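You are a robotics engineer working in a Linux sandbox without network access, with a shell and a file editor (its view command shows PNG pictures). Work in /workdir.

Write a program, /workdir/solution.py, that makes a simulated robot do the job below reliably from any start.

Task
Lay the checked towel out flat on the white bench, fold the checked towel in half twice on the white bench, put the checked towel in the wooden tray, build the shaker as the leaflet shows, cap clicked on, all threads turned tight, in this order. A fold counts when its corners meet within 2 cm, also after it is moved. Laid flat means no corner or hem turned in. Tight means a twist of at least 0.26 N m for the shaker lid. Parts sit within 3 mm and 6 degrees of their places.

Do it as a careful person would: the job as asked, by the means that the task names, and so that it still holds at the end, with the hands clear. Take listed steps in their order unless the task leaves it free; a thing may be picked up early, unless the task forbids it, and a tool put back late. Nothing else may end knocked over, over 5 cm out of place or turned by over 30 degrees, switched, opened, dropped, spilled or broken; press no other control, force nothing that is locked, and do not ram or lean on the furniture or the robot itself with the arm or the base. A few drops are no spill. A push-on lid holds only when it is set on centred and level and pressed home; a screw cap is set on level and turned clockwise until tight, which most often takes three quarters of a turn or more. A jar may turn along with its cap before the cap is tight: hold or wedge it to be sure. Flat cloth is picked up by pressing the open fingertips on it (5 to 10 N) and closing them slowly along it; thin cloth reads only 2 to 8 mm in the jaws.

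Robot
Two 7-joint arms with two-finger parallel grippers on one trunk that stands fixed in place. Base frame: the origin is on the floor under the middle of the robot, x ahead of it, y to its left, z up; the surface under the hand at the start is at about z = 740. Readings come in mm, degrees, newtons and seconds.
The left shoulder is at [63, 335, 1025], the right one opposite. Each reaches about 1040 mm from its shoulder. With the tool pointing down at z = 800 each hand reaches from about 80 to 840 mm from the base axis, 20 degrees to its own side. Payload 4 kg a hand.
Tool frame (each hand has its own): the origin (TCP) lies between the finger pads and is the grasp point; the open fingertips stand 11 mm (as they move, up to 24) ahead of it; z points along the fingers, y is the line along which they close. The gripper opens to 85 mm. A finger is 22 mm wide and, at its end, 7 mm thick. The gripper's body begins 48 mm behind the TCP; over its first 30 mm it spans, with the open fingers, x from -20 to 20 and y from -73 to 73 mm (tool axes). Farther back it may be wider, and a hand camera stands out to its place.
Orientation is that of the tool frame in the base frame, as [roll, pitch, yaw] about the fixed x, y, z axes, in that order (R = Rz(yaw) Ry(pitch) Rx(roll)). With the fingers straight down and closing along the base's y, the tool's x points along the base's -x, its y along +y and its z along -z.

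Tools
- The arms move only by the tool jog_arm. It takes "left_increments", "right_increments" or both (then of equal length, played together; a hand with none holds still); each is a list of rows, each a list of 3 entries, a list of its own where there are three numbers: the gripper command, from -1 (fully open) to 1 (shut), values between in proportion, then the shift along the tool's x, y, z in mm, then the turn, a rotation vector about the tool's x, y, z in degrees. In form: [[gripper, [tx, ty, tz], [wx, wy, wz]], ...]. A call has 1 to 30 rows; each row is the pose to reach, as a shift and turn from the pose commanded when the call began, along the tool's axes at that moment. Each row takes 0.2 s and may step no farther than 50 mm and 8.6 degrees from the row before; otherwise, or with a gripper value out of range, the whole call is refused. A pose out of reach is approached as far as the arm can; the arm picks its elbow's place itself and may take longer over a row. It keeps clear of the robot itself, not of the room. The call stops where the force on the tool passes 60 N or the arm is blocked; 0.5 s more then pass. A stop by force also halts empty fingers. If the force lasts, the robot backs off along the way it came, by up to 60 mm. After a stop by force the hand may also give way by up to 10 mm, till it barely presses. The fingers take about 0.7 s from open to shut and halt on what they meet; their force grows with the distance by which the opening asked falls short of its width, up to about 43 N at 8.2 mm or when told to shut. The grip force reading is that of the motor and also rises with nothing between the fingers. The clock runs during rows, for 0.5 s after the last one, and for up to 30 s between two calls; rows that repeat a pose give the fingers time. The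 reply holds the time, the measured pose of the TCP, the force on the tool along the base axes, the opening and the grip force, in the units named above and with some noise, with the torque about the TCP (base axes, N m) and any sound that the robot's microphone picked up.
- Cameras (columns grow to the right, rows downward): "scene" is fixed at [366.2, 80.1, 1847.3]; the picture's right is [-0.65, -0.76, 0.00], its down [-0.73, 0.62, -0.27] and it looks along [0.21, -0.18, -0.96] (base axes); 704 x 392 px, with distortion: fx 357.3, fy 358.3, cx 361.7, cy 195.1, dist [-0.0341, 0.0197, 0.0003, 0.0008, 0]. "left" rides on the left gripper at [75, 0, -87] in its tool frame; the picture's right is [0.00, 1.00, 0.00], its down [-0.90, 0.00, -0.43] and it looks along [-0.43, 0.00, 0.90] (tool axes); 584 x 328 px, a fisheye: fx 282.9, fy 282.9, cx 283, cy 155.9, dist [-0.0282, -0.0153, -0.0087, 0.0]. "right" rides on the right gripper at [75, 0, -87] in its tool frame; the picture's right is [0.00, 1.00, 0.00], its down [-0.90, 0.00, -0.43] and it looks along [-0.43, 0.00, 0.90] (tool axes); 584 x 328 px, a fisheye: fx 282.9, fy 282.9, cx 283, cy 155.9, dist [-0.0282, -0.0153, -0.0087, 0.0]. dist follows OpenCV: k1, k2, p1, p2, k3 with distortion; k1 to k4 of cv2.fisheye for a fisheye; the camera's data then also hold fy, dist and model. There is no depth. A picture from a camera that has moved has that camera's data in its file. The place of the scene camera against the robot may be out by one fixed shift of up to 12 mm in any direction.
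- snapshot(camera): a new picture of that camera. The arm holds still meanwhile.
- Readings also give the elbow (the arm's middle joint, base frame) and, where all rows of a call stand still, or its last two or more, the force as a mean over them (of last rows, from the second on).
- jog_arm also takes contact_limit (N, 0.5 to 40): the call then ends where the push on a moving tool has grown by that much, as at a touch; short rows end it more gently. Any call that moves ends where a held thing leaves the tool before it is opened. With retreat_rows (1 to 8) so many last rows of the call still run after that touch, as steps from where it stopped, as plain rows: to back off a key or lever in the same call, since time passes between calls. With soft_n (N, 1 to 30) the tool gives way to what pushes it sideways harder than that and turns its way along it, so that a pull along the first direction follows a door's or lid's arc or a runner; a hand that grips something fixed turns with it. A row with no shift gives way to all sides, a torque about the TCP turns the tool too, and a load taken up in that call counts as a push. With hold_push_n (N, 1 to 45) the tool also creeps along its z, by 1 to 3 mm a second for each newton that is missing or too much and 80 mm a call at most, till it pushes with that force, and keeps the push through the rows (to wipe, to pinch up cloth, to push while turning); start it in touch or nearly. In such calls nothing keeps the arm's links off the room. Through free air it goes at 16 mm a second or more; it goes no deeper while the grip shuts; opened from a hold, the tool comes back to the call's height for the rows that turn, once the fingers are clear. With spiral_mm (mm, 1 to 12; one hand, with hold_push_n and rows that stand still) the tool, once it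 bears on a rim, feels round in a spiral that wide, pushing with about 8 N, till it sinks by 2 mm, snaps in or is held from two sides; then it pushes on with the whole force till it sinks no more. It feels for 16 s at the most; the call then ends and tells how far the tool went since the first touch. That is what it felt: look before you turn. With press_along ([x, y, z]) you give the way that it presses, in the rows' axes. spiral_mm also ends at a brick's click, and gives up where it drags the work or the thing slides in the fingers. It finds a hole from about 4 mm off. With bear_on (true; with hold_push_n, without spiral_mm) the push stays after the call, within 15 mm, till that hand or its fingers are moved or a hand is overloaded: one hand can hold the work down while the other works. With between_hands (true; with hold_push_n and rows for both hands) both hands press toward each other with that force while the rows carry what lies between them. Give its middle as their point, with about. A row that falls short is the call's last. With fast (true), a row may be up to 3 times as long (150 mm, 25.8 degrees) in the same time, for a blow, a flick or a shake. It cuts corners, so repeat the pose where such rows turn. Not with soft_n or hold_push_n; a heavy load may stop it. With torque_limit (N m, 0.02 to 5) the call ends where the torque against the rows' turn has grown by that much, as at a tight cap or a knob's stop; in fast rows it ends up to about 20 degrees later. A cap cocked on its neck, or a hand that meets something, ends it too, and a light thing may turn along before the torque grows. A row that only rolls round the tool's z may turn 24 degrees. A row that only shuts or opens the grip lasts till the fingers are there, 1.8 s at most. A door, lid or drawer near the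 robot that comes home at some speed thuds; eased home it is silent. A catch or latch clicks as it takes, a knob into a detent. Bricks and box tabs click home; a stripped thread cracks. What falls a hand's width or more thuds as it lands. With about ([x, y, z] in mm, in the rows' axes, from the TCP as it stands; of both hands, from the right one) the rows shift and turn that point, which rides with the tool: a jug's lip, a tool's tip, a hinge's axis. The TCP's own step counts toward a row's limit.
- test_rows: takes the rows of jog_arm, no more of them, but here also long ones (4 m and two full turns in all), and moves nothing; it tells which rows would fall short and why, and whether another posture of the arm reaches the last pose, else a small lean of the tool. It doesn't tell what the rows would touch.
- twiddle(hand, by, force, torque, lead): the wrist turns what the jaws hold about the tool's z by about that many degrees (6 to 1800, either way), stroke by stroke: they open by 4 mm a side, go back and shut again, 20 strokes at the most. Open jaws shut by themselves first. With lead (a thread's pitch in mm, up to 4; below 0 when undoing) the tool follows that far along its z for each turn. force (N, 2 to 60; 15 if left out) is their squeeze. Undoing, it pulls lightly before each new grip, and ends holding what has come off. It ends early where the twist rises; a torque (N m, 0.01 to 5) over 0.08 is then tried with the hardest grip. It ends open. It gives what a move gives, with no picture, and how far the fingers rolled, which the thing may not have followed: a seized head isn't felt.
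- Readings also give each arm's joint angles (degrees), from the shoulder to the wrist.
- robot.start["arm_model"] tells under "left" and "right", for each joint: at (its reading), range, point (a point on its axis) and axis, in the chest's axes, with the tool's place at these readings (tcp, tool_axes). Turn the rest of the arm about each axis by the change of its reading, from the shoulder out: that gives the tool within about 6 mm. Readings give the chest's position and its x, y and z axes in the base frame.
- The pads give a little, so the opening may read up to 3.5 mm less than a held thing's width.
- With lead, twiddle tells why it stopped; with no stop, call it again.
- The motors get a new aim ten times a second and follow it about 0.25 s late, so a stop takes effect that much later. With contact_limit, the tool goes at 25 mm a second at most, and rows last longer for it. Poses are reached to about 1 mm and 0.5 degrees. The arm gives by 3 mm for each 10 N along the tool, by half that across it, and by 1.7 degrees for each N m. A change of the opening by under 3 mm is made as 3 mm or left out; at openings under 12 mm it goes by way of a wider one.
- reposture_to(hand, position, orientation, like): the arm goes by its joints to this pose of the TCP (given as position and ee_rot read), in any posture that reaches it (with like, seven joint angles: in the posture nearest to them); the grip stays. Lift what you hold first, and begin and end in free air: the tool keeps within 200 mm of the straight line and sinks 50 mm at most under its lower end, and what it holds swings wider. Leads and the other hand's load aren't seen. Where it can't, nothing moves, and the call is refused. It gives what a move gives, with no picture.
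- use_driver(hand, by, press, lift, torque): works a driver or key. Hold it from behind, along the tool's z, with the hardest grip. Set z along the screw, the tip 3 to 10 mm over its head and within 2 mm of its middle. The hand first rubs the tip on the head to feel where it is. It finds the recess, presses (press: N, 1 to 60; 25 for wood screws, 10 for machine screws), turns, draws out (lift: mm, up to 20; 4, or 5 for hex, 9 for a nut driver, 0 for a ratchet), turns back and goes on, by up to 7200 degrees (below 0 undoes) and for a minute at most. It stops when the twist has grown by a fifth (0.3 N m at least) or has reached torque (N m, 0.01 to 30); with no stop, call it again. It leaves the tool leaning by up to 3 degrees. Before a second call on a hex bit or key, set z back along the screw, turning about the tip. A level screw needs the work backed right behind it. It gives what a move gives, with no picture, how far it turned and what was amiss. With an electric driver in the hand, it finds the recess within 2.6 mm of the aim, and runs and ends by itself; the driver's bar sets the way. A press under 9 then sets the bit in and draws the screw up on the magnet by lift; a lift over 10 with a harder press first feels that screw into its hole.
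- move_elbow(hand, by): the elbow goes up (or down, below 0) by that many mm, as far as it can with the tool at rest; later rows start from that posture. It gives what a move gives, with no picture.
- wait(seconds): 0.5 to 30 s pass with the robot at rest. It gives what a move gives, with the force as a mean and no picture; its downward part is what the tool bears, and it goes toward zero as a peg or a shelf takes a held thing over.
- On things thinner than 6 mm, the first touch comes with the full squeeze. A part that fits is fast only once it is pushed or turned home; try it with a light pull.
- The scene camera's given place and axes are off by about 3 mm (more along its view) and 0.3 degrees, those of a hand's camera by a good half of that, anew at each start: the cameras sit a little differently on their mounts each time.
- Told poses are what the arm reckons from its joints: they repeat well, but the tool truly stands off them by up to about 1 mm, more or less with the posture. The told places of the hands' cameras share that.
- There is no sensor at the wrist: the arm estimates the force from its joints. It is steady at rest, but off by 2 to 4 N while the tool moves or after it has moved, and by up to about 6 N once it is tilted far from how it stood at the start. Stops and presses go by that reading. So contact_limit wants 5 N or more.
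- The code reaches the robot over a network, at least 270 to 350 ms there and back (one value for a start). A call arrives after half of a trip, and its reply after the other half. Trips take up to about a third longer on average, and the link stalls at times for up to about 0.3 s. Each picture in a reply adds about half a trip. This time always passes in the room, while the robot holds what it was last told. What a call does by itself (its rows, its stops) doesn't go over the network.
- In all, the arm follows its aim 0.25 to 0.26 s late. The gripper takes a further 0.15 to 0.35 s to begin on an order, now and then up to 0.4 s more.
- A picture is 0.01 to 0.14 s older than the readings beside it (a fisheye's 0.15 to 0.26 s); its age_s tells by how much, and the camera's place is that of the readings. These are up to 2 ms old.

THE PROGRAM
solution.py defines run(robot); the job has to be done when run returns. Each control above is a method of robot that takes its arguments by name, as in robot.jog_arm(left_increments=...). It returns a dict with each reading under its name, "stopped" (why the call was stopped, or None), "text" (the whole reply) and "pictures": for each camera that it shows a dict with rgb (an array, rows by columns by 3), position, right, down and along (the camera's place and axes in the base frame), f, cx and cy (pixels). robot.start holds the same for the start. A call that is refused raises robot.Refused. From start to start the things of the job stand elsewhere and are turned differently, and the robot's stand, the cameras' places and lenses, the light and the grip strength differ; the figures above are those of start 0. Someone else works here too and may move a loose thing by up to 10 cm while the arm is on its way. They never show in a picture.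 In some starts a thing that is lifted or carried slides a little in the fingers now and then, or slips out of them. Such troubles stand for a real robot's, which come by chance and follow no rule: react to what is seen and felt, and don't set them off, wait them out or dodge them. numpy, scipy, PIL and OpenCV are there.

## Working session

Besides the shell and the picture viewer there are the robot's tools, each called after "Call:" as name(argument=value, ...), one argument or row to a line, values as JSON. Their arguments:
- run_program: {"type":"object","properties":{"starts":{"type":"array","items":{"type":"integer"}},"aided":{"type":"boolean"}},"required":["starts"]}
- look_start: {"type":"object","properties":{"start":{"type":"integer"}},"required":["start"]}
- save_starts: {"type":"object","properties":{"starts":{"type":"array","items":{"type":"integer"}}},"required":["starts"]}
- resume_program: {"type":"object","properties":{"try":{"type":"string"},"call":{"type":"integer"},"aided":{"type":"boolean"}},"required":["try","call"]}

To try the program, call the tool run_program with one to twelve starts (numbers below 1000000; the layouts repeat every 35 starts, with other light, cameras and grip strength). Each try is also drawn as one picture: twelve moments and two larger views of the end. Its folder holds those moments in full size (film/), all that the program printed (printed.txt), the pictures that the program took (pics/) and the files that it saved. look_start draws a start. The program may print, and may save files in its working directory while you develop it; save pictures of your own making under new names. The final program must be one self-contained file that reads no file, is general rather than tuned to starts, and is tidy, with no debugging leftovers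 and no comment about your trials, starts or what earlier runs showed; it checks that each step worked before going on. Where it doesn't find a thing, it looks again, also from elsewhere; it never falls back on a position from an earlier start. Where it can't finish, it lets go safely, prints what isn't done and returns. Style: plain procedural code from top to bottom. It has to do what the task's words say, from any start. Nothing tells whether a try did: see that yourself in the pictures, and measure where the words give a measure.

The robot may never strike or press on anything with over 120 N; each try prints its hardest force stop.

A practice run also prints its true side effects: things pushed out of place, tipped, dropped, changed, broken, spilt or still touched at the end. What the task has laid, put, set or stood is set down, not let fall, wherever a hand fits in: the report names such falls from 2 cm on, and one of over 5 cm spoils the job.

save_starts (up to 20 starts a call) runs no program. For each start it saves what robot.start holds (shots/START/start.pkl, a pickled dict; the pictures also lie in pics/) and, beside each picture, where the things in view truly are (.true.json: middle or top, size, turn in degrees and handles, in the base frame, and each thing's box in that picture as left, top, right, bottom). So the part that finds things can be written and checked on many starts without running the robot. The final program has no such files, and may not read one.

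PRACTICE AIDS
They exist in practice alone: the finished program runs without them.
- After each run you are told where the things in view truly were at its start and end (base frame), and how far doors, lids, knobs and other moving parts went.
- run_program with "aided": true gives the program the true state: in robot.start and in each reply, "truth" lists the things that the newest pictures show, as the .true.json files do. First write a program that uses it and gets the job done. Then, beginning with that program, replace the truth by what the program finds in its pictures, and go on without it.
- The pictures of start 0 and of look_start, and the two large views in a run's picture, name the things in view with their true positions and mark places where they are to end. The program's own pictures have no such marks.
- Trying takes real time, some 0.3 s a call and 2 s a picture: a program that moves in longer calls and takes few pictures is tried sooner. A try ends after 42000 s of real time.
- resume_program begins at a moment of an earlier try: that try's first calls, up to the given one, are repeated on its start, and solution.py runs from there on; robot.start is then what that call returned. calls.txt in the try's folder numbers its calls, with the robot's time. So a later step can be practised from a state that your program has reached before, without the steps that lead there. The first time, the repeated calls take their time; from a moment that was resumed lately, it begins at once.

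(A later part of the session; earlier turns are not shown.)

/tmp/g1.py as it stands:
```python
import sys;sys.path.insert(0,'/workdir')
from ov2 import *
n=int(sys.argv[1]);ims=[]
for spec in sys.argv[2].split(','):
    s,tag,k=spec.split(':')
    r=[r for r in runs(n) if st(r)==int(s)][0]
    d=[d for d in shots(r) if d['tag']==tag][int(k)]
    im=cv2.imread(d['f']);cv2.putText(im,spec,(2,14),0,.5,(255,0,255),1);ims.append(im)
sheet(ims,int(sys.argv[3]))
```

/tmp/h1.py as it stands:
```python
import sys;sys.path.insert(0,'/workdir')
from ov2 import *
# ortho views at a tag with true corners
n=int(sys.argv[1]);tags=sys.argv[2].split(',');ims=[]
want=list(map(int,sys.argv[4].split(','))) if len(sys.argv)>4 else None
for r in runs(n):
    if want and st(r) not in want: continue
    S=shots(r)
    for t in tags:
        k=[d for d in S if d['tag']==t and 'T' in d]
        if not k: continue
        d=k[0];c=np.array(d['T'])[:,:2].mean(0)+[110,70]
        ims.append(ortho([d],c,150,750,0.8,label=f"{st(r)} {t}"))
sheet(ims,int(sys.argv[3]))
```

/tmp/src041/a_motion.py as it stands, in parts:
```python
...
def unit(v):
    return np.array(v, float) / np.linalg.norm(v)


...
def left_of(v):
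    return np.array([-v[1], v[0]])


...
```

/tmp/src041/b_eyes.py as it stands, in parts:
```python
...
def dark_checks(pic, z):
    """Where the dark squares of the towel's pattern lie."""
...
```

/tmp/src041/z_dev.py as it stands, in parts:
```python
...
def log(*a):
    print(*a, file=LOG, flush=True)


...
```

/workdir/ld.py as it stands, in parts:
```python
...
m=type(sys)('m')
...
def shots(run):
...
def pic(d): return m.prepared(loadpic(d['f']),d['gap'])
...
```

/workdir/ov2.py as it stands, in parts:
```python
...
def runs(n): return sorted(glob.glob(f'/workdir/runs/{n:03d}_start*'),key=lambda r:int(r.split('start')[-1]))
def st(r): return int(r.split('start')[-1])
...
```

```bash
cd /workdir; sed -n '/STEP shaker/,$p' runs/040_start1043/log.txt | grep -vE "TW|TR |LF " | cut -c1-230 | awk '!/AT (ring|lid|cap|bottle|ball)/' | head -120
```

```text
    >> STEP shaker 301.6
125 t 303.6 l [578.8, 232.2, 1000.6] [-180, 0, -90] F [-1.3, 0.0, -1.4] gap 85.3 0.1 q [0, 33, -18, 71, 10, 77, 72] el [288, 334, 1378] build_shaker/stand_bottle 
126 t 305.8 r [488.4, -369.5, 1010.7] [-180, 0, 0] F [-1.3, 0.3, -0.2] gap 85.3 0.1 q [-7, 18, -2, 91, 1, 71, 5] el [192, -352, 1424] survey/fly 
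127 snap right 85.3 survey
   AT strainer [525.0, -376.0, 767.0] 0 -93.0 [748.0, 787.0]
128 t 309.1 r [618.3, -408.2, 1009.6] [-180, -20, 0] F [0.3, 1.5, 0.2] gap 85.3 0.1 q [-10, 23, 0, 88, -5, 50, 12] el [222, -365, 1412] fly/swing 
129 t 310.1 r [618.2, -409.2, 1009.8] [180, -20, 0] F [0.2, 0.7, -0.2] gap 85.3 0.1 q [-10, 23, 0, 88, -4, 50, 12] el [222, -364, 1412] survey/fly 
130 snap right 85.3 survey
   AT strainer [525.0, -376.0, 767.0] 0 -93.0 [748.0, 787.0]
    >> seen strainer [ 524. -375.] 2.0
    >> seen ball [ 434. -368.] 2.3
    >> seen ring [ 526. -459.] 3.1
    >> seen lid [ 419. -455.] 1.9
    >> seen cap [ 633. -401.] 2.0
    >> seen bottle (array([ 639.86590463, -492.42793423,  817.        ]), 0, 0)
131 t 313.6 r [640.4, -492.7, 990.5] [-180, 0, 0] F [0.2, 1.2, 0.7] gap 85.3 0.4 q [-15, 43, 2, 52, -2, 84, 17] el [337, -409, 1331] locate_bottle/fly 
132 snap right 85.3 close bottle
   AT strainer [525.0, -376.0, 767.0] 0 -93.0 [748.0, 787.0]
    >> close bottle (array([ 637.83548625, -490.42135614,  817.        ]), 0, 0)
133 t 315.5 r [637.2, -490.6, 924.8] [180, 0, 0] F [-1.7, 2.2, -0.1] gap 85.3 0.0 q [-14, 45, 3, 61, -2, 74, 16] el [348, -409, 1321] stand_bottle/shift_bottle 
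134 t 319.0 r [637.8, -490.1, 857.5] [180, 0, 0] F [-0.7, 0.6, 1.3] gap 85.3 0.1 q [-14, 49, 2, 66, -2, 65, 17] el [366, -413, 1302] stand_bottle/shift_bottle 
135 t 321.2 r [638.0, -490.2, 859.0] [180, 0, 0] F [-0.8, 0.1, 2.8] gap 62.6 41.9 q [-14, 49, 2, 66, -2, 65, 17] el [365, -414, 1302] shift_bottle/jaws 
136 t 325.2 r [578.2, -148.9, 877.3] [180, 0, 0] F [-0.2, -0.9, 0.3] gap 62.6 41.9 q [20, 41, 2, 78, -1, 61, -18] el [321, -240, 1342] shift_bottle/bring 
137 t 328.7 r [578.6, -149.1, 851.3] [180, 0, 0] F [0.4, 1.1, 1.0] gap 62.6 41.9 q [20, 43, 2, 80, -1, 57, -18] el [332, -236, 1332] shift_bottle/sink stopped in row 13 (right hand): the force on the tool changed by as much as was
138 t 330.4 r [578.6, -149.1, 851.3] [180, 0, 0] F [0.7, 1.2, 0.5] gap 85.3 0.1 q [20, 43, 2, 80, -1, 57, -18] el [332, -236, 1332] shift_bottle/jaws 
139 t 332.2 r [578.4, -149.0, 990.1] [180, 0, 0] F [0.4, 0.6, 0.0] gap 85.3 0.1 q [20, 35, 2, 67, -1, 78, -18] el [290, -251, 1368] shift_bottle/rise 
140 t 333.3 r [578.7, -148.8, 989.7] [180, 0, 0] F [0.2, 1.1, 0.9] gap 85.3 0.1 q [20, 35, 2, 67, -1, 78, -18] el [291, -251, 1368] locate_bottle/fly 
141 snap right 85.3 close bottle
   AT strainer [525.0, -376.0, 767.0] 0 -93.0 [748.0, 787.0]
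    >> close bottle (array([ 582.45202557, -149.24978674,  817.        ]), 0, 0)
142 t 340.8 l [578.6, 41.1, 929.8] [-180, 60, 95] F [0.4, 0.3, -1.7] gap 85.3 0.1 q [2, 44, 0, 96, -74, 62, -46] el [354, 324, 1326] hold_bottle/swing 
143 t 342.4 l [572.3, -75.1, 843.2] [-180, 60, 95] F [0.3, 2.1, -1.2] gap 85.3 0.1 q [12, 56, -6, 94, -87, 50, -37] el [400, 266, 1264] stand_bottle/hold_bottle 
144 t 344.4 l [577.6, -142.4, 803.4] [-180, 60, 95] F [-1.0, 1.9, -1.3] gap 85.3 0.1 q [18, 62, -8, 87, -92, 45, -36] el [416, 224, 1222] stand_bottle/hold_bottle 
145 t 346.6 l [577.7, -142.0, 803.6] [-180, 60, 95] F [-1.0, 1.9, -1.9] gap 56.2 43.1 q [17, 62, -8, 87, -92, 45, -36] el [416, 224, 1222] hold_bottle/jaws 
146 t 349.3 r [434.1, -368.5, 970.4] [-180, 0, 0] F [0.3, 1.4, 0.0] gap 85.3 0.0 q [-4, 14, 2, 105, -1, 61, 6] el [161, -343, 1433] fly/swing 
147 t 350.4 r [434.3, -368.0, 929.6] [-180, 0, 0] F [-1.4, 0.2, 0.3] gap 85.3 0.1 q [-4, 17, 2, 109, -1, 54, 7] el [184, -345, 1427] locate/fly 
148 snap right 85.3 close ball
   AT strainer [525.0, -376.0, 767.0] 0 -93.0 [748.0, 787.0]
    >> close ball [ 431.3 -370.5] 2.6
149 t 352.5 r [431.6, -370.3, 816.5] [180, 0, 20] F [-0.2, 1.2, 0.4] gap 60.5 0.0 q [-9, 29, -4, 119, 4, 32, 22] el [262, -369, 1392] fit/grasp 
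150 t 357.9 r [431.6, -370.9, 766.8] [180, 0, 20] F [-1.4, 0.0, 1.8] gap 60.5 0.5 q [-9, 36, -3, 120, 5, 23, 22] el [305, -373, 1364] grasp/sink stopped in row 23 (right hand): the force on the tool changed by as much as was asked
    >> touch ball 20 True 748.3
151 t 359.1 r [430.3, -370.1, 775.6] [-180, 0, 20] F [-1.5, 1.0, -0.4] gap 60.5 0.1 q [-9, 35, -4, 120, 5, 25, 22] el [297, -374, 1370] fit/grasp 
152 t 360.8 r [430.5, -370.2, 776.1] [-180, 0, 20] F [-0.6, 0.9, 0.4] gap 37.4 44.0 q [-9, 35, -4, 120, 5, 25, 22] el [296, -374, 1370] grasp/jaws 
    >> got ball 37.4
153 t 364.8 r [577.6, -148.2, 950.8] [-180, 0, 20] F [-0.4, 1.2, 0.1] gap 37.4 43.6 q [17, 37, -4, 72, 2, 71, -1] el [302, -262, 1362] fit/bring 
154 t 368.7 r [578.3, -148.5, 915.3] [-180, 0, 20] F [-0.3, 0.5, 0.7] gap 37.4 43.5 q [17, 39, -4, 76, 3, 66, -1] el [313, -259, 1354] drop_in/sink 
155 t 370.3 r [578.3, -148.5, 915.4] [-180, 0, 20] F [-0.3, 0.4, 0.9] gap 51.8 0.0 q [17, 39, -4, 76, 3, 66, -1] el [313, -259, 1354] drop_in/jaws 
    !! heard: thud
156 t 371.5 r [577.5, -148.7, 970.4] [-180, 0, 20] F [-0.5, 0.2, -0.6] gap 51.8 0.0 q [17, 36, -4, 70, 2, 74, -1] el [297, -264, 1366] fit/rise 
157 t 373.8 r [524.2, -375.4, 969.6] [-180, 0, 0] F [-0.5, 1.9, 1.1] gap 51.8 0.1 q [-6, 25, 0, 89, 0, 66, 6] el [236, -353, 1406] fly/swing 
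158 t 375.3 r [523.6, -375.0, 929.9] [-180, 0, 0] F [-1.6, 0.4, -0.1] gap 85.0 0.0 q [-6, 28, 0, 92, 0, 60, 6] el [254, -354, 1397] locate/fly 
159 snap right 85.0 close strainer
   AT strainer [525.0, -376.0, 767.0] 0 -93.0 [748.0, 787.0]
    >> close strainer [ 523.3 -375. ] 2.0
160 t 379.9 r [523.7, -374.5, 939.5] [180, 0, -60] F [-0.1, 0.8, 0.2] gap 85.0 0.1 q [-4, 27, 2, 92, -1, 61, -54] el [249, -350, 1400] grasp/swing 
161 t 381.9 r [523.1, -374.9, 821.6] [180, 0, -60] F [-0.3, 0.1, -0.1] gap 24.1 0.1 q [-4, 37, 2, 101, -2, 43, -53] el [310, -354, 1362] fit/grasp 
162 t 385.3 r [522.9, -374.4, 795.8] [180, 0, -60] F [-0.7, 0.6, 0.5] gap 24.1 0.0 q [-5, 39, 0, 102, 0, 39, -54] el [326, -360, 1350] grasp/sink stopped in row 13 (right hand): the force on the tool changed by as much as was aske
    >> touch strainer -60 True 750.2
163 t 386.5 r [523.1, -375.5, 798.2] [180, 0, -60] F [-0.6, -0.1, 0.4] gap 24.1 0.1 q [-5, 39, 0, 102, 0, 39, -54] el [324, -360, 1351] fit/grasp 
164 t 388.1 r [523.2, -375.5, 798.2] [-180, 0, -60] F [-1.2, 0.0, 0.6] gap 9.4 43.6 q [-5, 39, 1, 102, -1, 39, -54] el [324, -360, 1351] grasp/jaws 
    >> got strainer 9.4
165 t 391.8 r [577.7, -149.7, 972.9] [-180, 0, -60] F [-0.1, 0.7, -0.1] gap 9.4 43.8 q [19, 36, 0, 70, 0, 74, -79] el [293, -255, 1367] fit/bring 
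166 t 397.6 r [578.2, -150.2, 918.3] [-180, 0, -60] F [-1.5, 0.5, 0.7] gap 9.4 44.0 q [19, 38, 1, 76, 0, 66, -79] el [308, -249, 1355] seat/sink stopped in row 25 (right hand): the force on the tool changed by as much as was asked
    >> seat strainer 870.3 [-0.2 -0.8]
167 snap right 9.4 seat strainer
   AT strainer [579.0, -152.0, 888.0] 0 -93.0 [868.0, 907.0]
168 t 399.6 r [578.2, -150.2, 918.3] [-180, 0, -60] F [-1.5, 0.5, 0.2] gap 15.5 0.1 q [19, 38, 1, 76, 0, 66, -79] el [308, -249, 1355] set_on/jaws 
169 t 400.9 r [577.7, -150.2, 969.4] [-180, 0, -60] F [-0.4, 0.5, -0.2] gap 15.5 0.1 q [19, 36, 1, 70, -1, 74, -79] el [294, -253, 1366] fit/rise 
170 t 405.0 r [578.6, -148.5, 1039.1] [-180, 0, 0] F [-1.0, 1.4, 1.2] gap 15.5 0.0 q [19, 34, 0, 60, 0, 85, -19] el [284, -258, 1373] fly/swing 
171 t 406.5 r [578.6, -148.9, 1040.8] [180, 0, 0] F [-0.5, 0.4, 1.0] gap 85.3 0.0 q [19, 34, 0, 60, 0, 86, -19] el [285, -257, 1373] true_up_camera/fly 
172 snap right 85.3 bias
   AT strainer [579.0, -152.0, 888.0] 0 -95.0 [868.0, 907.0]
    >> bias [ 0.3 -1.9] 1.9
173 t 409.9 r [525.9, -458.7, 970.2] [-180, 0, 0] F [0.0, 1.4, 0.2] gap 85.3 0.0 q [-16, 27, 0, 85, 0, 68, 16] el [244, -387, 1399] fly/swing 
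174 t 410.9 r [525.8, -458.7, 929.4] [-180, 0, 0] F [-0.7, 1.4, -0.4] gap 85.3 0.1 q [-16, 30, 0, 89, 0, 61, 16] el [259, -391, 1391] locate/fly 
175 snap right 85.3 close ring
   AT strainer [579.0, -152.0, 888.0] 0 -95.0 [868.0, 907.0]
    >> close ring [ 525.  -456.7] 3.1
176 t 414.6 r [524.7, -456.9, 940.1] [-180, 0, -40] F [-0.2, 1.2, 1.0] gap 85.3 0.0 q [-15, 29, 1, 89, 0, 63, -24] el [254, -388, 1394] grasp/swing 
177 t 416.0 r [525.7, -457.0, 810.1] [180, 0, -40] F [-0.2, -0.2, 0.2] gap 80.3 0.0 q [-15, 40, 1, 97, -1, 43, -23] el [318, -404, 1349] fit/grasp 
178 t 421.3 r [525.0, -456.6, 760.9] [180, 0, -40] F [-1.0, 1.2, 1.0] gap 80.3 0.1 q [-15, 45, 1, 99, -1, 37, -23] el [345, -411, 1323] grasp/sink stopped in row 22 (right hand): the force on the tool changed by as much as was ask
    >> touch ring -40 True 748.5
179 t 422.5 r [525.1, -456.4, 768.1] [-180, 0, -40] F [-1.4, 0.1, -0.3] gap 80.3 0.1 q [-15, 44, 1, 99, -1, 38, -24] el [341, -410, 1328] fit/grasp 
180 t 424.7 r [524.9, -456.4, 767.9] [180, 0, -40] F [-1.4, 1.0, 0.4] gap 60.1 43.6 q [-14, 44, 2, 99, -1, 37, -24] el [342, -407, 1328] grasp/jaws 
    >> got ring 60.1
181 t 429.1 r [577.6, -149.4, 944.8] [180, 0, -40] F [-0.6, 1.4, 0.2] gap 60.1 43.7 q [21, 37, 4, 73, -3, 70, -57] el [298, -243, 1361] fit/bring 
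182 t 434.3 r [577.0, -149.0, 906.2] [180, 0, 0] F [-2.3, -1.1, 0.2] gap 60.1 43.8 q [16, 39, -5, 76, 4, 65, -22] el [317, -260, 1351] seat/hook_on 
    >> hooked [-2.3, -1.1, 0.2]
183 t 437.7 r [577.8, -149.3, 884.1] [180, 0, 0] F [-2.7, 0.8, 0.7] gap 60.1 43.6 q [16, 41, -5, 78, 4, 61, -22] el [324, -258, 1344] seat/sink stopped in row 12 (right hand): the force on the tool changed by as much as was asked;
    >> seat ring 864.7 [-0.6 -0.7]
184 snap right 60.1 seat ring
   AT strainer [580.0, -149.0, 888.0] 0 -105.0 [868.0, 907.0]
185 t 439.6 r [578.2, -148.9, 884.2] [180, 0, 0] F [-1.0, 1.2, 0.1] gap 72.7 0.0 q [16, 41, -5, 78, 4, 62, -22] el [325, -258, 1344] set_on/jaws 
186 t 441.1 r [577.8, -149.1, 970.0] [180, 0, 0] F [-0.6, -0.2, 0.0] gap 72.7 0.1 q [16, 36, -5, 70, 3, 74, -22] el [298, -265, 1365] fit/rise 
187 t 444.2 r [419.0, -455.3, 969.6] [-180, 0, 0] F [-0.5, 0.7, 0.9] gap 72.7 0.1 q [-20, 15, -1, 104, 0, 61, 20] el [158, -371, 1432] fly/swing 
188 t 445.7 r [419.4, -454.3, 930.0] [180, 0, 0] F [-0.7, 0.4, 0.9] gap 85.3 0.0 q [-20, 18, -1, 109, 0, 54, 19] el [178, -378, 1426] locate/fly 
189 snap right 85.3 close lid
   AT strainer [580.0, -150.0, 888.0] 0 -105.0 [868.0, 907.0]
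    >> close lid [ 418.2 -451.6] 2.0
190 t 447.7 r [418.2, -451.9, 810.4] [-180, 0, 0] F [-1.1, 1.3, 0.4] gap 80.3 0.0 q [-19, 30, 0, 118, 0, 32, 19] el [260, -406, 1387] fit/grasp 
191 t 453.2 r [418.9, -451.5, 760.3] [-180, 0, 0] F [-1.1, 0.6, 1.4] gap 80.3 0.7 q [-19, 38, 0, 119, 0, 23, 19] el [300, -420, 1359] grasp/sink stopped in row 24 (right hand): the force on the tool changed by as much as was asked
    >> touch lid 0 True 747.9
192 t 454.5 r [418.3, -452.0, 770.7] [180, 0, 0] F [-0.6, 0.5, 0.3] gap 80.3 0.1 q [-19, 36, 0, 119, 1, 25, 18] el [292, -414, 1366] fit/grasp 
193 t 456.6 r [417.9, -451.9, 771.2] [180, 0, 0] F [-0.2, 1.9, -0.5] gap 59.8 43.2 q [-19, 36, 0, 120, 1, 24, 18] el [291, -414, 1366] grasp/jaws 
    >> got lid 59.8
194 t 460.6 r [688.5, -244.8, 782.5] [180, 0, 0] F [-0.4, 0.9, -0.8] gap 59.8 43.5 q [9, 58, 3, 61, -3, 61, -6] el [415, -279, 1245] set_down/bring 
195 t 463.6 r [688.9, -244.7, 763.0] [180, 0, 0] F [0.0, 1.2, 2.0] gap 59.8 43.2 q [9, 60, 3, 61, -3, 59, -6] el [421, -278, 1235] set_down/sink stopped in row 11 (right hand): the force on the tool changed by as much as was asked
196 t 465.2 r [688.9, -244.7, 763.0] [180, 0, 0] F [0.1, 1.3, 2.0] gap 80.6 0.0 q [9, 60, 3, 61, -3, 59, -6] el [421, -278, 1234] set_down/jaws 
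197 t 467.3 r [688.2, -244.7, 929.8] [180, 0, 0] F [-1.7, 1.5, -1.3] gap 80.6 0.0 q [9, 50, 3, 50, -2, 80, -6] el [381, -285, 1294] set_down/rise 
198 t 468.8 r [688.8, -243.3, 929.6] [180, 0, 0] F [-0.8, 1.2, -1.0] gap 85.3 0.1 q [9, 50, 3, 50, -2, 80, -6] el [381, -284, 1293] locate/fly 
199 snap right 85.3 close lid
   AT strainer [580.0, -150.0, 888.0] 0 -105.0 [868.0, 907.0]
    >> close lid [ 692.1 -242.2] 1.9
200 t 470.9 r [691.4, -241.9, 810.6] [-180, 0, 0] F [-0.7, 0.0, -0.3] gap 80.3 0.1 q [9, 57, 3, 58, -3, 66, -6] el [411, -281, 1252] fit/grasp 
201 t 477.1 r [692.1, -241.4, 753.0] [-180, 0, 0] F [-1.1, 0.8, 1.9] gap 80.3 0.7 q [9, 62, 3, 59, -3, 59, -6] el [427, -278, 1224] grasp/sink stopped in row 27 (right hand): the force on the tool changed by as much as was asked; 
    >> touch lid 0 True 740.6
202 t 478.3 r [691.3, -242.6, 763.6] [180, 0, 0] F [-1.2, 1.8, 0.1] gap 80.3 0.1 q [9, 60, 3, 60, -3, 59, -6] el [422, -278, 1233] fit/grasp 
203 t 480.3 r [691.3, -242.8, 763.4] [180, 0, 0] F [-1.7, 2.3, 0.3] gap 60.1 43.2 q [9, 60, 3, 60, -3, 60, -7] el [422, -278, 1232] grasp/jaws 
    >> got lid 60.1
```

```bash
cd /workdir; sed -n '/^203 t/,$p' runs/040_start1043/log.txt | grep -vE "TW|TR |LF " | cut -c1-250 | awk '!/AT (cap|ball)/' | head -90
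```

```text
203 t 480.3 r [691.3, -242.8, 763.4] [180, 0, 0] F [-1.7, 2.3, 0.3] gap 60.1 43.2 q [9, 60, 3, 60, -3, 60, -7] el [422, -278, 1232] grasp/jaws 
    >> got lid 60.1
204 t 483.5 r [578.0, -150.6, 947.3] [-180, 0, 0] F [-0.9, 0.1, 0.0] gap 60.1 43.2 q [20, 37, 2, 73, -2, 71, -18] el [299, -248, 1362] fit/bring 
205 t 487.9 r [577.5, -149.0, 910.5] [-180, 0, 0] F [-0.3, 1.0, -0.4] gap 60.1 43.7 q [20, 39, 2, 76, -2, 65, -18] el [310, -243, 1352] seat/hook_on 
    >> hooked [-0.3, 1.0, -0.4]
206 t 489.6 r [577.9, -149.0, 907.7] [-180, 0, 0] F [-0.8, 1.0, 1.1] gap 60.1 43.4 q [20, 39, 2, 76, -2, 65, -18] el [311, -243, 1351] seat/sink stopped in row 4 (right hand): the force on the tool changed by as much as was asked; the commanded pose 
    >> seat lid 884.9 [0.2 0.6]
207 snap right 60.1 seat lid
   AT bottle [580.0, -150.0, 815.0] 0 -159.0 [740.0, 890.0]
   AT strainer [580.0, -149.0, 888.0] 0 -105.0 [868.0, 907.0]
   AT ring [594.0, -155.0, 873.0] 27 -111.0 [846.0, 900.0]
   AT lid [581.0, -149.0, 903.0] 0 -94.0 [884.0, 922.0]
208 t 554.0 r [580.9, -148.8, 913.6] [180, 1, -171] F [0.1, 0.8, 1.1] gap 74.5 0.0 q [42, 43, 42, 78, -29, 70, -168] el [281, -143, 1331] screw_on/twist 
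    !! fingers rolled: 890.0
    !! strokes: 6
209 t 626.6 r [582.3, -147.4, 919.7] [-180, 1, -171] F [-1.4, 0.7, -0.1] gap 73.4 0.1 q [42, 42, 42, 76, -28, 70, -169] el [280, -144, 1332] screw_on/twist 
    !! fingers rolled: 900.0
    !! strokes: 6
210 t 660.5 r [580.8, -147.5, 931.0] [-180, -2, 9] F [-0.9, 2.0, 1.5] gap 18.7 43.7 q [18, 37, -3, 75, 2, 66, -12] el [303, -258, 1360] screw_on/twist the grip shut on nothing
    !! fingers rolled: 180.0
    !! strokes: 2
211 snap right 18.7 screwed
   AT bottle [580.0, -150.0, 816.0] 2 -159.0 [740.0, 892.0]
   AT strainer [580.0, -147.0, 888.0] 2 -107.0 [868.0, 909.0]
   AT ring [594.0, -153.0, 874.0] 26 -111.0 [847.0, 901.0]
   AT lid [580.0, -148.0, 903.0] 3 54.0 [882.0, 925.0]
212 t 670.6 r [576.6, -146.9, 937.9] [-180, 2, -171] F [-0.8, 1.9, -0.1] gap 18.7 43.3 q [-4, 44, -46, 75, 33, 73, 146] el [348, -357, 1330] screw_on/twist it has come off its thread and is still held
    !! fingers rolled: -180.0
    !! strokes: 2
213 t 671.6 r [576.5, -146.9, 937.7] [-180, 2, -171] F [-0.7, 1.9, -0.1] gap 18.7 44.0 q [-4, 44, -46, 75, 33, 73, 146] el [348, -357, 1330] screw_on/jaws 
214 t 672.6 r [577.1, -146.9, 953.2] [-180, 2, -171] F [-0.2, 0.0, 0.0] gap 18.7 44.1 q [-4, 43, -47, 73, 32, 75, 147] el [344, -357, 1334] fit/rise 
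215 t 675.9 r [688.7, -243.7, 786.8] [-180, 2, -171] F [-0.9, 1.8, 9.0] gap 18.7 44.2 q [-8, 64, -40, 62, 39, 65, 159] el [430, -392, 1216] set_down/bring 
    !! heard: thud, thud
    >> SLIPPED lid
216 t 678.1 r [687.1, -244.2, 965.8] [-180, 2, -171] F [-0.7, 0.5, -1.0] gap 18.7 43.5 q [-7, 53, -43, 47, 34, 87, 165] el [392, -375, 1279] bring/rise 
217 t 687.8 r [688.5, -243.6, 970.2] [-180, 0, 0] F [-0.5, 0.5, 0.7] gap 18.7 43.9 q [7, 50, -2, 44, 1, 86, -8] el [378, -296, 1298] fly/swing 
218 t 689.5 r [688.5, -243.3, 929.7] [180, 0, 0] F [-1.0, 0.9, -0.2] gap 85.3 0.0 q [7, 51, -2, 49, 2, 80, -8] el [383, -295, 1292] locate/fly 
    !! heard: thud
219 snap right 85.3 close lid
   AT bottle [581.0, -153.0, 818.0] 8 -159.0 [740.0, 897.0]
   AT strainer [45.0, -169.0, 64.0] 145 117.0 [28.0, 100.0]
   AT ring [597.0, -166.0, 874.0] 29 -112.0 [848.0, 901.0]
   AT lid [723.0, -240.0, 760.0] 144 135.0 [722.0, 798.0]
    >> close lid [ 726.4 -238.4] 1.7
220 t 691.4 r [726.4, -239.4, 929.3] [-180, 0, 0] F [-0.9, 0.7, -0.3] gap 85.3 0.0 q [7, 59, -1, 32, 1, 89, -8] el [417, -291, 1244] locate/fly 
221 snap right 85.3 close lid
   AT bottle [581.0, -153.0, 818.0] 8 -159.0 [740.0, 897.0]
   AT strainer [45.0, -169.0, 64.0] 145 117.0 [28.0, 100.0]
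   AT ring [597.0, -166.0, 874.0] 29 -112.0 [848.0, 901.0]
   AT lid [723.0, -240.0, 760.0] 144 135.0 [722.0, 798.0]
    >> close lid [ 724.7 -239.6] 1.6
222 t 693.5 r [724.8, -239.4, 811.3] [-180, 0, 0] F [-0.5, 0.4, 0.2] gap 79.9 0.1 q [7, 62, -1, 46, 1, 72, -8] el [431, -289, 1220] fit/grasp 
223 t 699.7 r [724.6, -239.2, 752.9] [-180, 0, 0] F [-2.5, 0.4, 0.9] gap 79.9 0.9 q [7, 66, -1, 48, 1, 65, -8] el [443, -287, 1194] grasp/sink stopped in row 27 (right hand): the force on the tool changed by as much as was asked; the commanded pose n
    >> touch lid 0 True 740.5
224 t 700.9 r [724.8, -240.2, 763.9] [-180, 0, 0] F [-1.1, -0.6, 0.2] gap 79.9 0.1 q [7, 66, -1, 48, 1, 66, -8] el [440, -288, 1200] fit/grasp 
225 t 703.2 r [724.8, -240.2, 764.0] [-180, 0, 0] F [-1.0, -0.7, 0.3] gap 61.9 43.2 q [7, 66, -1, 48, 1, 66, -8] el [440, -288, 1200] grasp/jaws 
    >> got lid 61.9
226 t 705.0 r [688.3, -244.5, 783.1] [-180, 0, 0] F [-0.7, 1.3, -0.5] gap 61.9 43.9 q [7, 58, -2, 60, 1, 61, -8] el [417, -292, 1244] set_down/bring 
227 t 708.2 r [689.6, -244.2, 764.0] [-180, 0, 0] F [-0.3, 1.0, 1.0] gap 61.9 43.3 q [7, 60, -1, 60, 1, 59, -8] el [423, -291, 1234] set_down/sink stopped in row 12 (right hand): the force on the tool changed by as much as was asked; the commanded po
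228 t 710.0 r [688.8, -243.9, 764.0] [-180, 0, 0] F [0.8, 1.0, -0.4] gap 80.3 0.1 q [7, 60, -1, 61, 1, 59, -8] el [423, -291, 1235] set_down/jaws 
229 t 712.1 r [688.6, -243.9, 930.1] [-180, 0, 0] F [-1.6, 0.9, -1.2] gap 80.3 0.1 q [7, 50, -1, 49, 1, 80, -8] el [382, -295, 1293] set_down/rise 
230 t 713.6 r [688.8, -243.8, 929.8] [180, 0, 0] F [-1.0, 1.1, 0.0] gap 85.3 0.0 q [8, 51, -1, 49, 1, 80, -9] el [383, -293, 1292] locate/fly 
231 snap right 85.3 close lid
   AT bottle [581.0, -153.0, 818.0] 8 -159.0 [740.0, 897.0]
   AT strainer [45.0, -169.0, 64.0] 145 117.0 [28.0, 100.0]
   AT ring [597.0, -166.0, 874.0] 29 -112.0 [848.0, 901.0]
   AT lid [688.0, -243.0, 760.0] 144 136.0 [721.0, 798.0]
    >> close lid [ 689.4 -241.8] 1.7
232 t 715.7 r [688.8, -241.5, 809.9] [-180, 0, 0] F [0.0, 1.5, -0.1] gap 80.3 0.1 q [7, 57, -1, 58, 1, 65, -8] el [411, -291, 1254] fit/grasp 
233 t 721.8 r [689.3, -240.9, 752.8] [-180, 0, 0] F [-1.7, 1.1, 1.2] gap 80.3 0.4 q [7, 61, -1, 60, 1, 59, -8] el [427, -288, 1227] grasp/sink stopped in row 26 (right hand): the force on the tool changed by as much as was asked; the commanded pose n
    >> touch lid 0 True 740.4
234 t 723.0 r [689.1, -242.0, 763.0] [-180, 0, 0] F [-0.5, 0.7, 0.2] gap 80.3 0.0 q [7, 60, -1, 61, 1, 59, -8] el [422, -289, 1234] fit/grasp 
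235 t 725.0 r [689.4, -242.0, 763.5] [-180, 0, 0] F [-0.6, 0.5, 0.3] gap 61.6 43.7 q [7, 60, -1, 61, 1, 59, -8] el [422, -289, 1235] grasp/jaws 
    >> got lid 61.6
236 t 728.2 r [578.4, -149.2, 947.6] [-180, 0, 0] F [-0.3, 0.2, 0.0] gap 61.6 43.8 q [18, 37, -2, 73, 1, 70, -20] el [301, -257, 1362] fit/bring 
237 t 732.6 r [580.1, -149.4, 910.4] [-180, 0, 0] F [1.6, -2.1, 1.9] gap 59.8 37.1 q [18, 39, -1, 76, 1, 65, -20] el [313, -252, 1352] seat/hook_on 
    >> hooked [1.6, -2.1, 1.9]
238 t 734.2 r [580.1, -148.6, 909.8] [180, 0, 0] F [0.1, -0.2, 1.9] gap 59.8 37.9 q [18, 39, -1, 76, 1, 64, -20] el [312, -251, 1352] seat/sink stopped in row 4 (right hand): the force on the tool changed by as much as was asked; the commanded pose n
    >> seat lid 886.7 [1.6 0.5]
239 snap right 59.8 seat lid
   AT bottle [581.0, -151.0, 818.0] 6 -159.0 [740.0, 896.0]
   AT strainer [45.0, -169.0, 64.0] 145 117.0 [28.0, 100.0]
   AT ring [596.0, -162.0, 874.0] 28 -112.0 [848.0, 901.0]
   AT lid [580.0, -149.0, 907.0] 156 143.0 [873.0, 941.0]
240 t 749.8 r [579.8, -154.0, 897.0] [-176, -3, 1] F [0.0, 0.7, 0.8] gap 59.8 36.7 q [15, 38, -4, 82, -1, 57, -16] el [309, -270, 1359] seat/bear stopped in row 3 (right hand): it sank and bears again, or is held from two sides; the commanded pose is
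    !! the right tool went since the first touch: [-0.2, -6.0, -12.8]
241 t 751.0 r [580.4, -154.3, 900.1] [-176, -3, 1] F [-0.8, 1.1, 0.1] gap 59.8 37.1 q [15, 37, -4, 82, -1, 58, -16] el [308, -270, 1360] seat/sink 
    >> seat lid 877.0 [ 1.9 -5.2]
242 snap right 59.8 seat lid
   AT bottle [580.0, -151.0, 817.0] 4 -160.0 [740.0, 894.0]
```

```bash
cd /workdir; grep -E "snap|AT ring|AT bottle" runs/040_start1043/log.txt | sed -n '/close ring/,/screwed/p' | cut -c1-120; for r in runs/040_start*; do echo $r; grep -E "snap|AT ring" $r/log.txt | grep -A1 -E "seat ring|seat lid" | grep AT | head -3; done
```

```text
175 snap right 85.3 close ring
   AT bottle [579.0, -151.0, 815.0] 0 -159.0 [740.0, 890.0]
   AT ring [534.0, -471.0, 752.0] 0 -151.0 [748.0, 756.0]
184 snap right 60.1 seat ring
   AT bottle [580.0, -150.0, 815.0] 0 -159.0 [740.0, 890.0]
   AT ring [593.0, -154.0, 868.0] 0 -111.0 [864.0, 872.0]
189 snap right 85.3 close lid
   AT bottle [580.0, -150.0, 815.0] 0 -159.0 [740.0, 890.0]
   AT ring [593.0, -154.0, 868.0] 0 -111.0 [864.0, 872.0]
199 snap right 85.3 close lid
   AT bottle [580.0, -150.0, 815.0] 0 -159.0 [740.0, 890.0]
   AT ring [593.0, -154.0, 868.0] 0 -111.0 [864.0, 872.0]
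207 snap right 60.1 seat lid
   AT bottle [580.0, -150.0, 815.0] 0 -159.0 [740.0, 890.0]
   AT ring [594.0, -155.0, 873.0] 27 -111.0 [846.0, 900.0]
211 snap right 18.7 screwed
runs/040_start1015
   AT ring [595.0, -105.0, 868.0] 0 -88.0 [864.0, 872.0]
   AT ring [595.0, -105.0, 868.0] 0 -86.0 [864.0, 872.0]
runs/040_start1016
   AT ring [595.0, -98.0, 868.0] 0 -82.0 [864.0, 872.0]
   AT ring [595.0, -98.0, 868.0] 0 -82.0 [864.0, 872.0]
runs/040_start1022
   AT ring [596.0, -101.0, 868.0] 0 -90.0 [864.0, 872.0]
   AT ring [596.0, -100.0, 868.0] 1 -90.0 [864.0, 873.0]
runs/040_start1029
   AT ring [517.0, -96.0, 868.0] 0 81.0 [864.0, 873.0]
   AT ring [517.0, -96.0, 868.0] 1 81.0 [864.0, 873.0]
runs/040_start1030
   AT ring [596.0, -151.0, 868.0] 0 -90.0 [864.0, 872.0]
   AT ring [596.0, -150.0, 868.0] 1 -91.0 [864.0, 873.0]
runs/040_start1036
   AT ring [593.0, -144.0, 868.0] 0 -64.0 [864.0, 872.0]
   AT ring [593.0, -144.0, 868.0] 0 -64.0 [864.0, 872.0]
runs/040_start1037
   AT ring [592.0, -120.0, 868.0] 0 -79.0 [864.0, 872.0]
   AT ring [592.0, -119.0, 868.0] 0 -78.0 [864.0, 872.0]
runs/040_start1038
   AT ring [592.0, -209.0, 869.0] 2 -123.0 [863.0, 874.0]
   AT ring [592.0, -208.0, 868.0] 1 -124.0 [864.0, 873.0]
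runs/040_start1040
   AT ring [595.0, -153.0, 870.0] 6 -96.0 [862.0, 879.0]
   AT ring [595.0, -153.0, 868.0] 1 -96.0 [864.0, 873.0]
runs/040_start1042
   AT ring [597.0, -50.0, 868.0] 1 -89.0 [863.0, 873.0]
   AT ring [597.0, -50.0, 868.0] 1 -89.0 [864.0, 873.0]
runs/040_start1043
   AT ring [593.0, -154.0, 868.0] 0 -111.0 [864.0, 872.0]
   AT ring [594.0, -155.0, 873.0] 27 -111.0 [846.0, 900.0]
   AT ring [596.0, -162.0, 874.0] 28 -112.0 [848.0, 901.0]
runs/040_start1047
   AT ring [593.0, -57.0, 868.0] 0 -119.0 [864.0, 872.0]
   AT ring [593.0, -56.0, 868.0] 0 -119.0 [864.0, 872.0]
```

```bash
cd /workdir; python3 /tmp/g1.py 40 "1043:close ring:0,1043:seat ring:0,1043:close lid:0,1043:close lid:1,1043:seat lid:0,1043:screwed:0" 2
```

```text
(no output)
```

View /tmp/v.png

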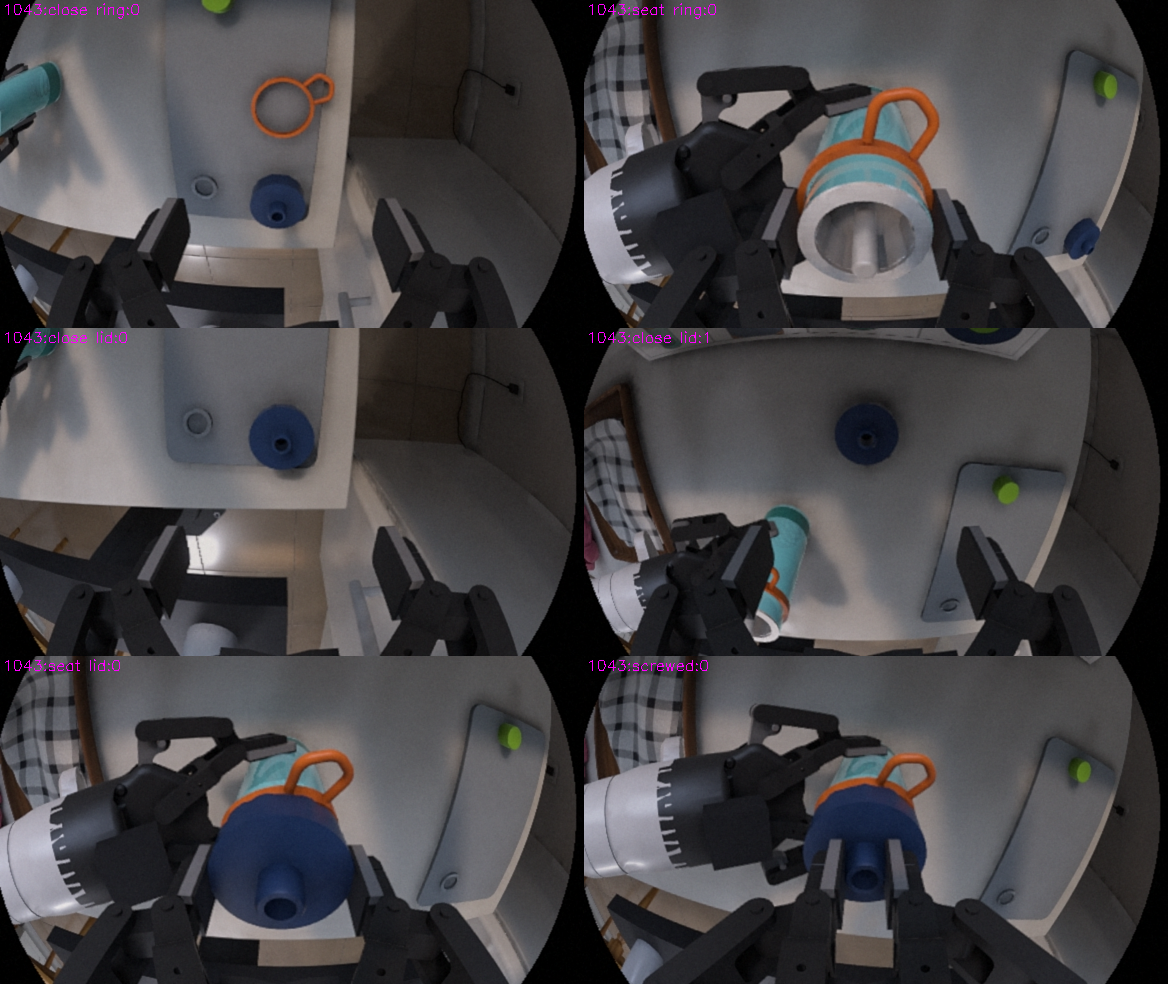

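```bash
cd /workdir; python3 /tmp/h1.py 41 packet 4; for r in runs/040_start* runs/039_start*; do echo -n "$r: "; grep -E "fingers rolled" $r/log.txt | awk '{printf "%s ", $4}'; echo; done
```

```text
runs/040_start1015: 713.0 
runs/040_start1016: 713.0 
runs/040_start1022: 713.0 
runs/040_start1029: 729.0 
runs/040_start1030: 723.0 
runs/040_start1036: 722.0 
runs/040_start1037: 724.0 
runs/040_start1038: 721.0 
runs/040_start1040: 723.0 
runs/040_start1042: 709.0 
runs/040_start1043: 890.0 900.0 180.0 -180.0 900.0 710.0 180.0 222.0 0.0 
runs/040_start1047: 703.0 
runs/039_start1018: 713.0 
runs/039_start1024: 692.0 
runs/039_start1025: 729.0 
runs/039_start1026: 692.0 
runs/039_start1028: 730.0 
runs/039_start1031: 723.0 
runs/039_start1033: 703.0 
runs/039_start1034: 723.0 
runs/039_start1035: 
runs/039_start1044: 703.0 
runs/039_start1045: 
runs/039_start17: 
```

View /tmp/v.png

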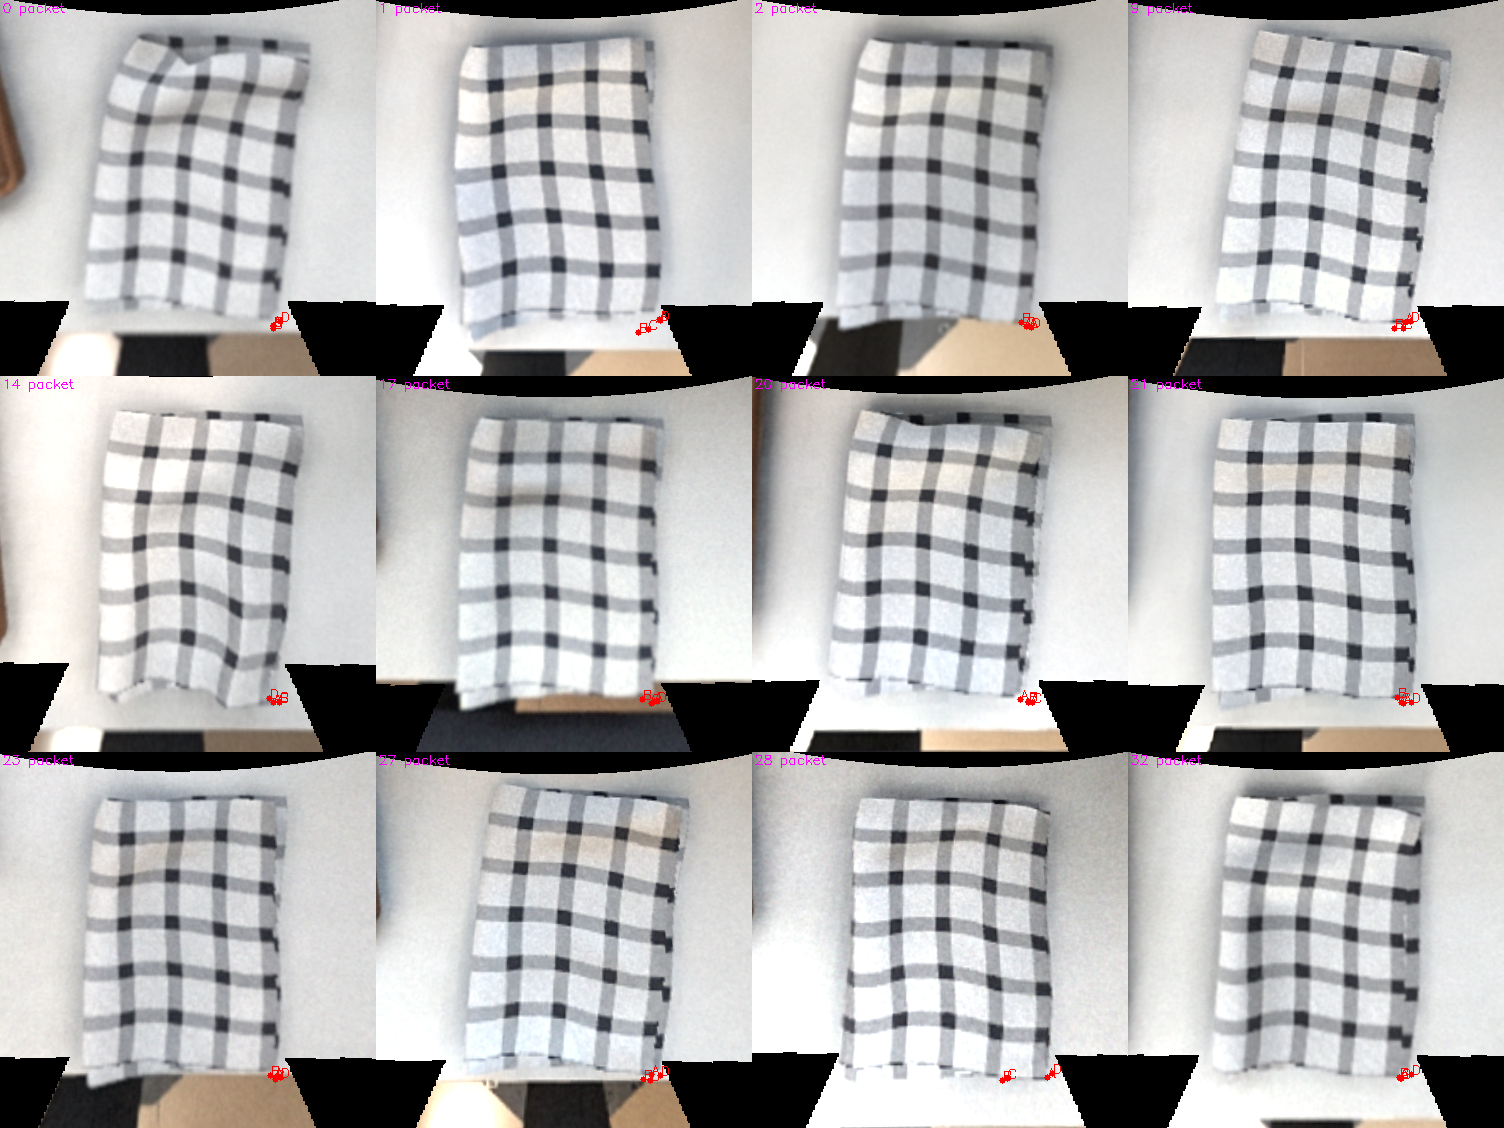

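```bash
cd /workdir; cat > /tmp/m1.py <<'E'
import sys;sys.path.insert(0,'/workdir')
from ov2 import *
for n in (41,40):
  for r in runs(n):
    S=shots(r);L=open(r+'/log.txt').read()
    cs=re.findall(r'>> corners \[\s*(\S+)\s+(\S+)\] \[\s*(\S+)\s+(\S+)\]',L)
    if len(cs)<4: continue
    edge=float(re.search(r'>> scene \[.*?\] (\S+)',L)[1])
    P=[d for d in S if d['tag']=='f2 pull']
    if len(P)<4: continue
    for k in (0,1):
        c=np.array(cs[2+k],float);near,far=c[:2],c[2:];along=m.unit(far-near)
        pics=[pic(d) for d in P[2*k:2*k+2]]
        dots=np.array([p for q in pics for p in m.dark_checks(q,744)]).reshape(-1,2)-near
        ahead,off=dots@along,dots@m.left_of(along)-32
        ok=(abs(off)<30)&(ahead>5)&(ahead<240)&(dots[:,0]+near[0]>edge+10)
        T=P[2*k].get('T')
        print(n,st(r),k,'true',None if T is None else (T[1:3,1]-near[1]).round(),[(int(a),int(o)) for a,o in sorted(zip(ahead[ok],off[ok]))])
E
python3 /tmp/m1.py
```

```text
41 0 0 true [10. 10.] [(27, 8), (66, 3), (187, -7), (227, -9)]
41 0 1 true [6. 6.] [(25, 5), (65, 3), (186, -1), (225, -1)]
41 1 0 true [8. 0.] [(24, 0), (64, -1), (187, 0), (226, 0)]
41 1 1 true [9. 1.] [(24, 0), (65, 0), (187, 0), (225, 0)]
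41 2 0 true [ 1. -2.] [(24, 0), (63, 0), (143, 2), (183, 0), (222, 1)]
41 2 1 true [ 2. -1.] [(24, 0), (64, -1), (184, -2), (223, 0)]
41 9 0 true [13.  5.] [(25, 5), (65, 2), (184, -5), (223, -6)]
41 9 1 true [9. 1.] [(24, 1), (63, 0), (183, -1), (222, 0)]
41 14 0 true [21. 21.] [(28, 13), (67, 5), (188, -12), (193, 25), (227, -19), (231, 20)]
41 14 1 true [15. 15.] [(24, 10), (64, 6), (186, -1), (225, -3)]
41 17 0 true [ 4. -2.] [(24, -2), (63, -3), (148, 2), (188, 0), (228, 1)]
41 17 1 true [7. 1.] [(24, -1), (64, -2), (188, 0), (228, 0)]
41 20 0 true [11.  7.] [(26, 5), (65, 1), (189, -5), (229, -8)]
41 20 1 true [8. 4.] [(25, 2), (64, 0), (188, -1), (228, -1)]
41 21 0 true [9. 6.] [(25, 2), (65, 1), (150, 2), (191, 0), (231, 0)]
41 21 1 true [7. 5.] [(25, 1), (65, 0), (190, 0), (231, 0)]
41 23 0 true [ 3. -1.] [(25, 0), (64, 0), (145, 2), (184, 0), (224, 0)]
41 23 1 true [4. 0.] [(25, 0), (64, 0), (184, 0), (224, 0)]
41 27 0 true [ 6. -1.] [(25, 1), (63, 1), (186, -3), (225, -3)]
41 27 1 true [ 4. -3.] [(24, 0), (24, 25), (63, 0), (186, 0), (224, 0)]
41 28 0 true [23. 20.] [(31, 15), (69, 7), (187, -14), (191, 23), (225, -20), (229, 18)]
41 28 1 true [41. 38.] [(70, 24), (188, 2), (226, -3)]
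41 32 0 true [12.  8.] [(25, 6), (65, 2), (187, -7), (227, -9)]
41 32 1 true [7. 3.] [(24, 3), (64, 1), (186, -1), (225, -1)]
```

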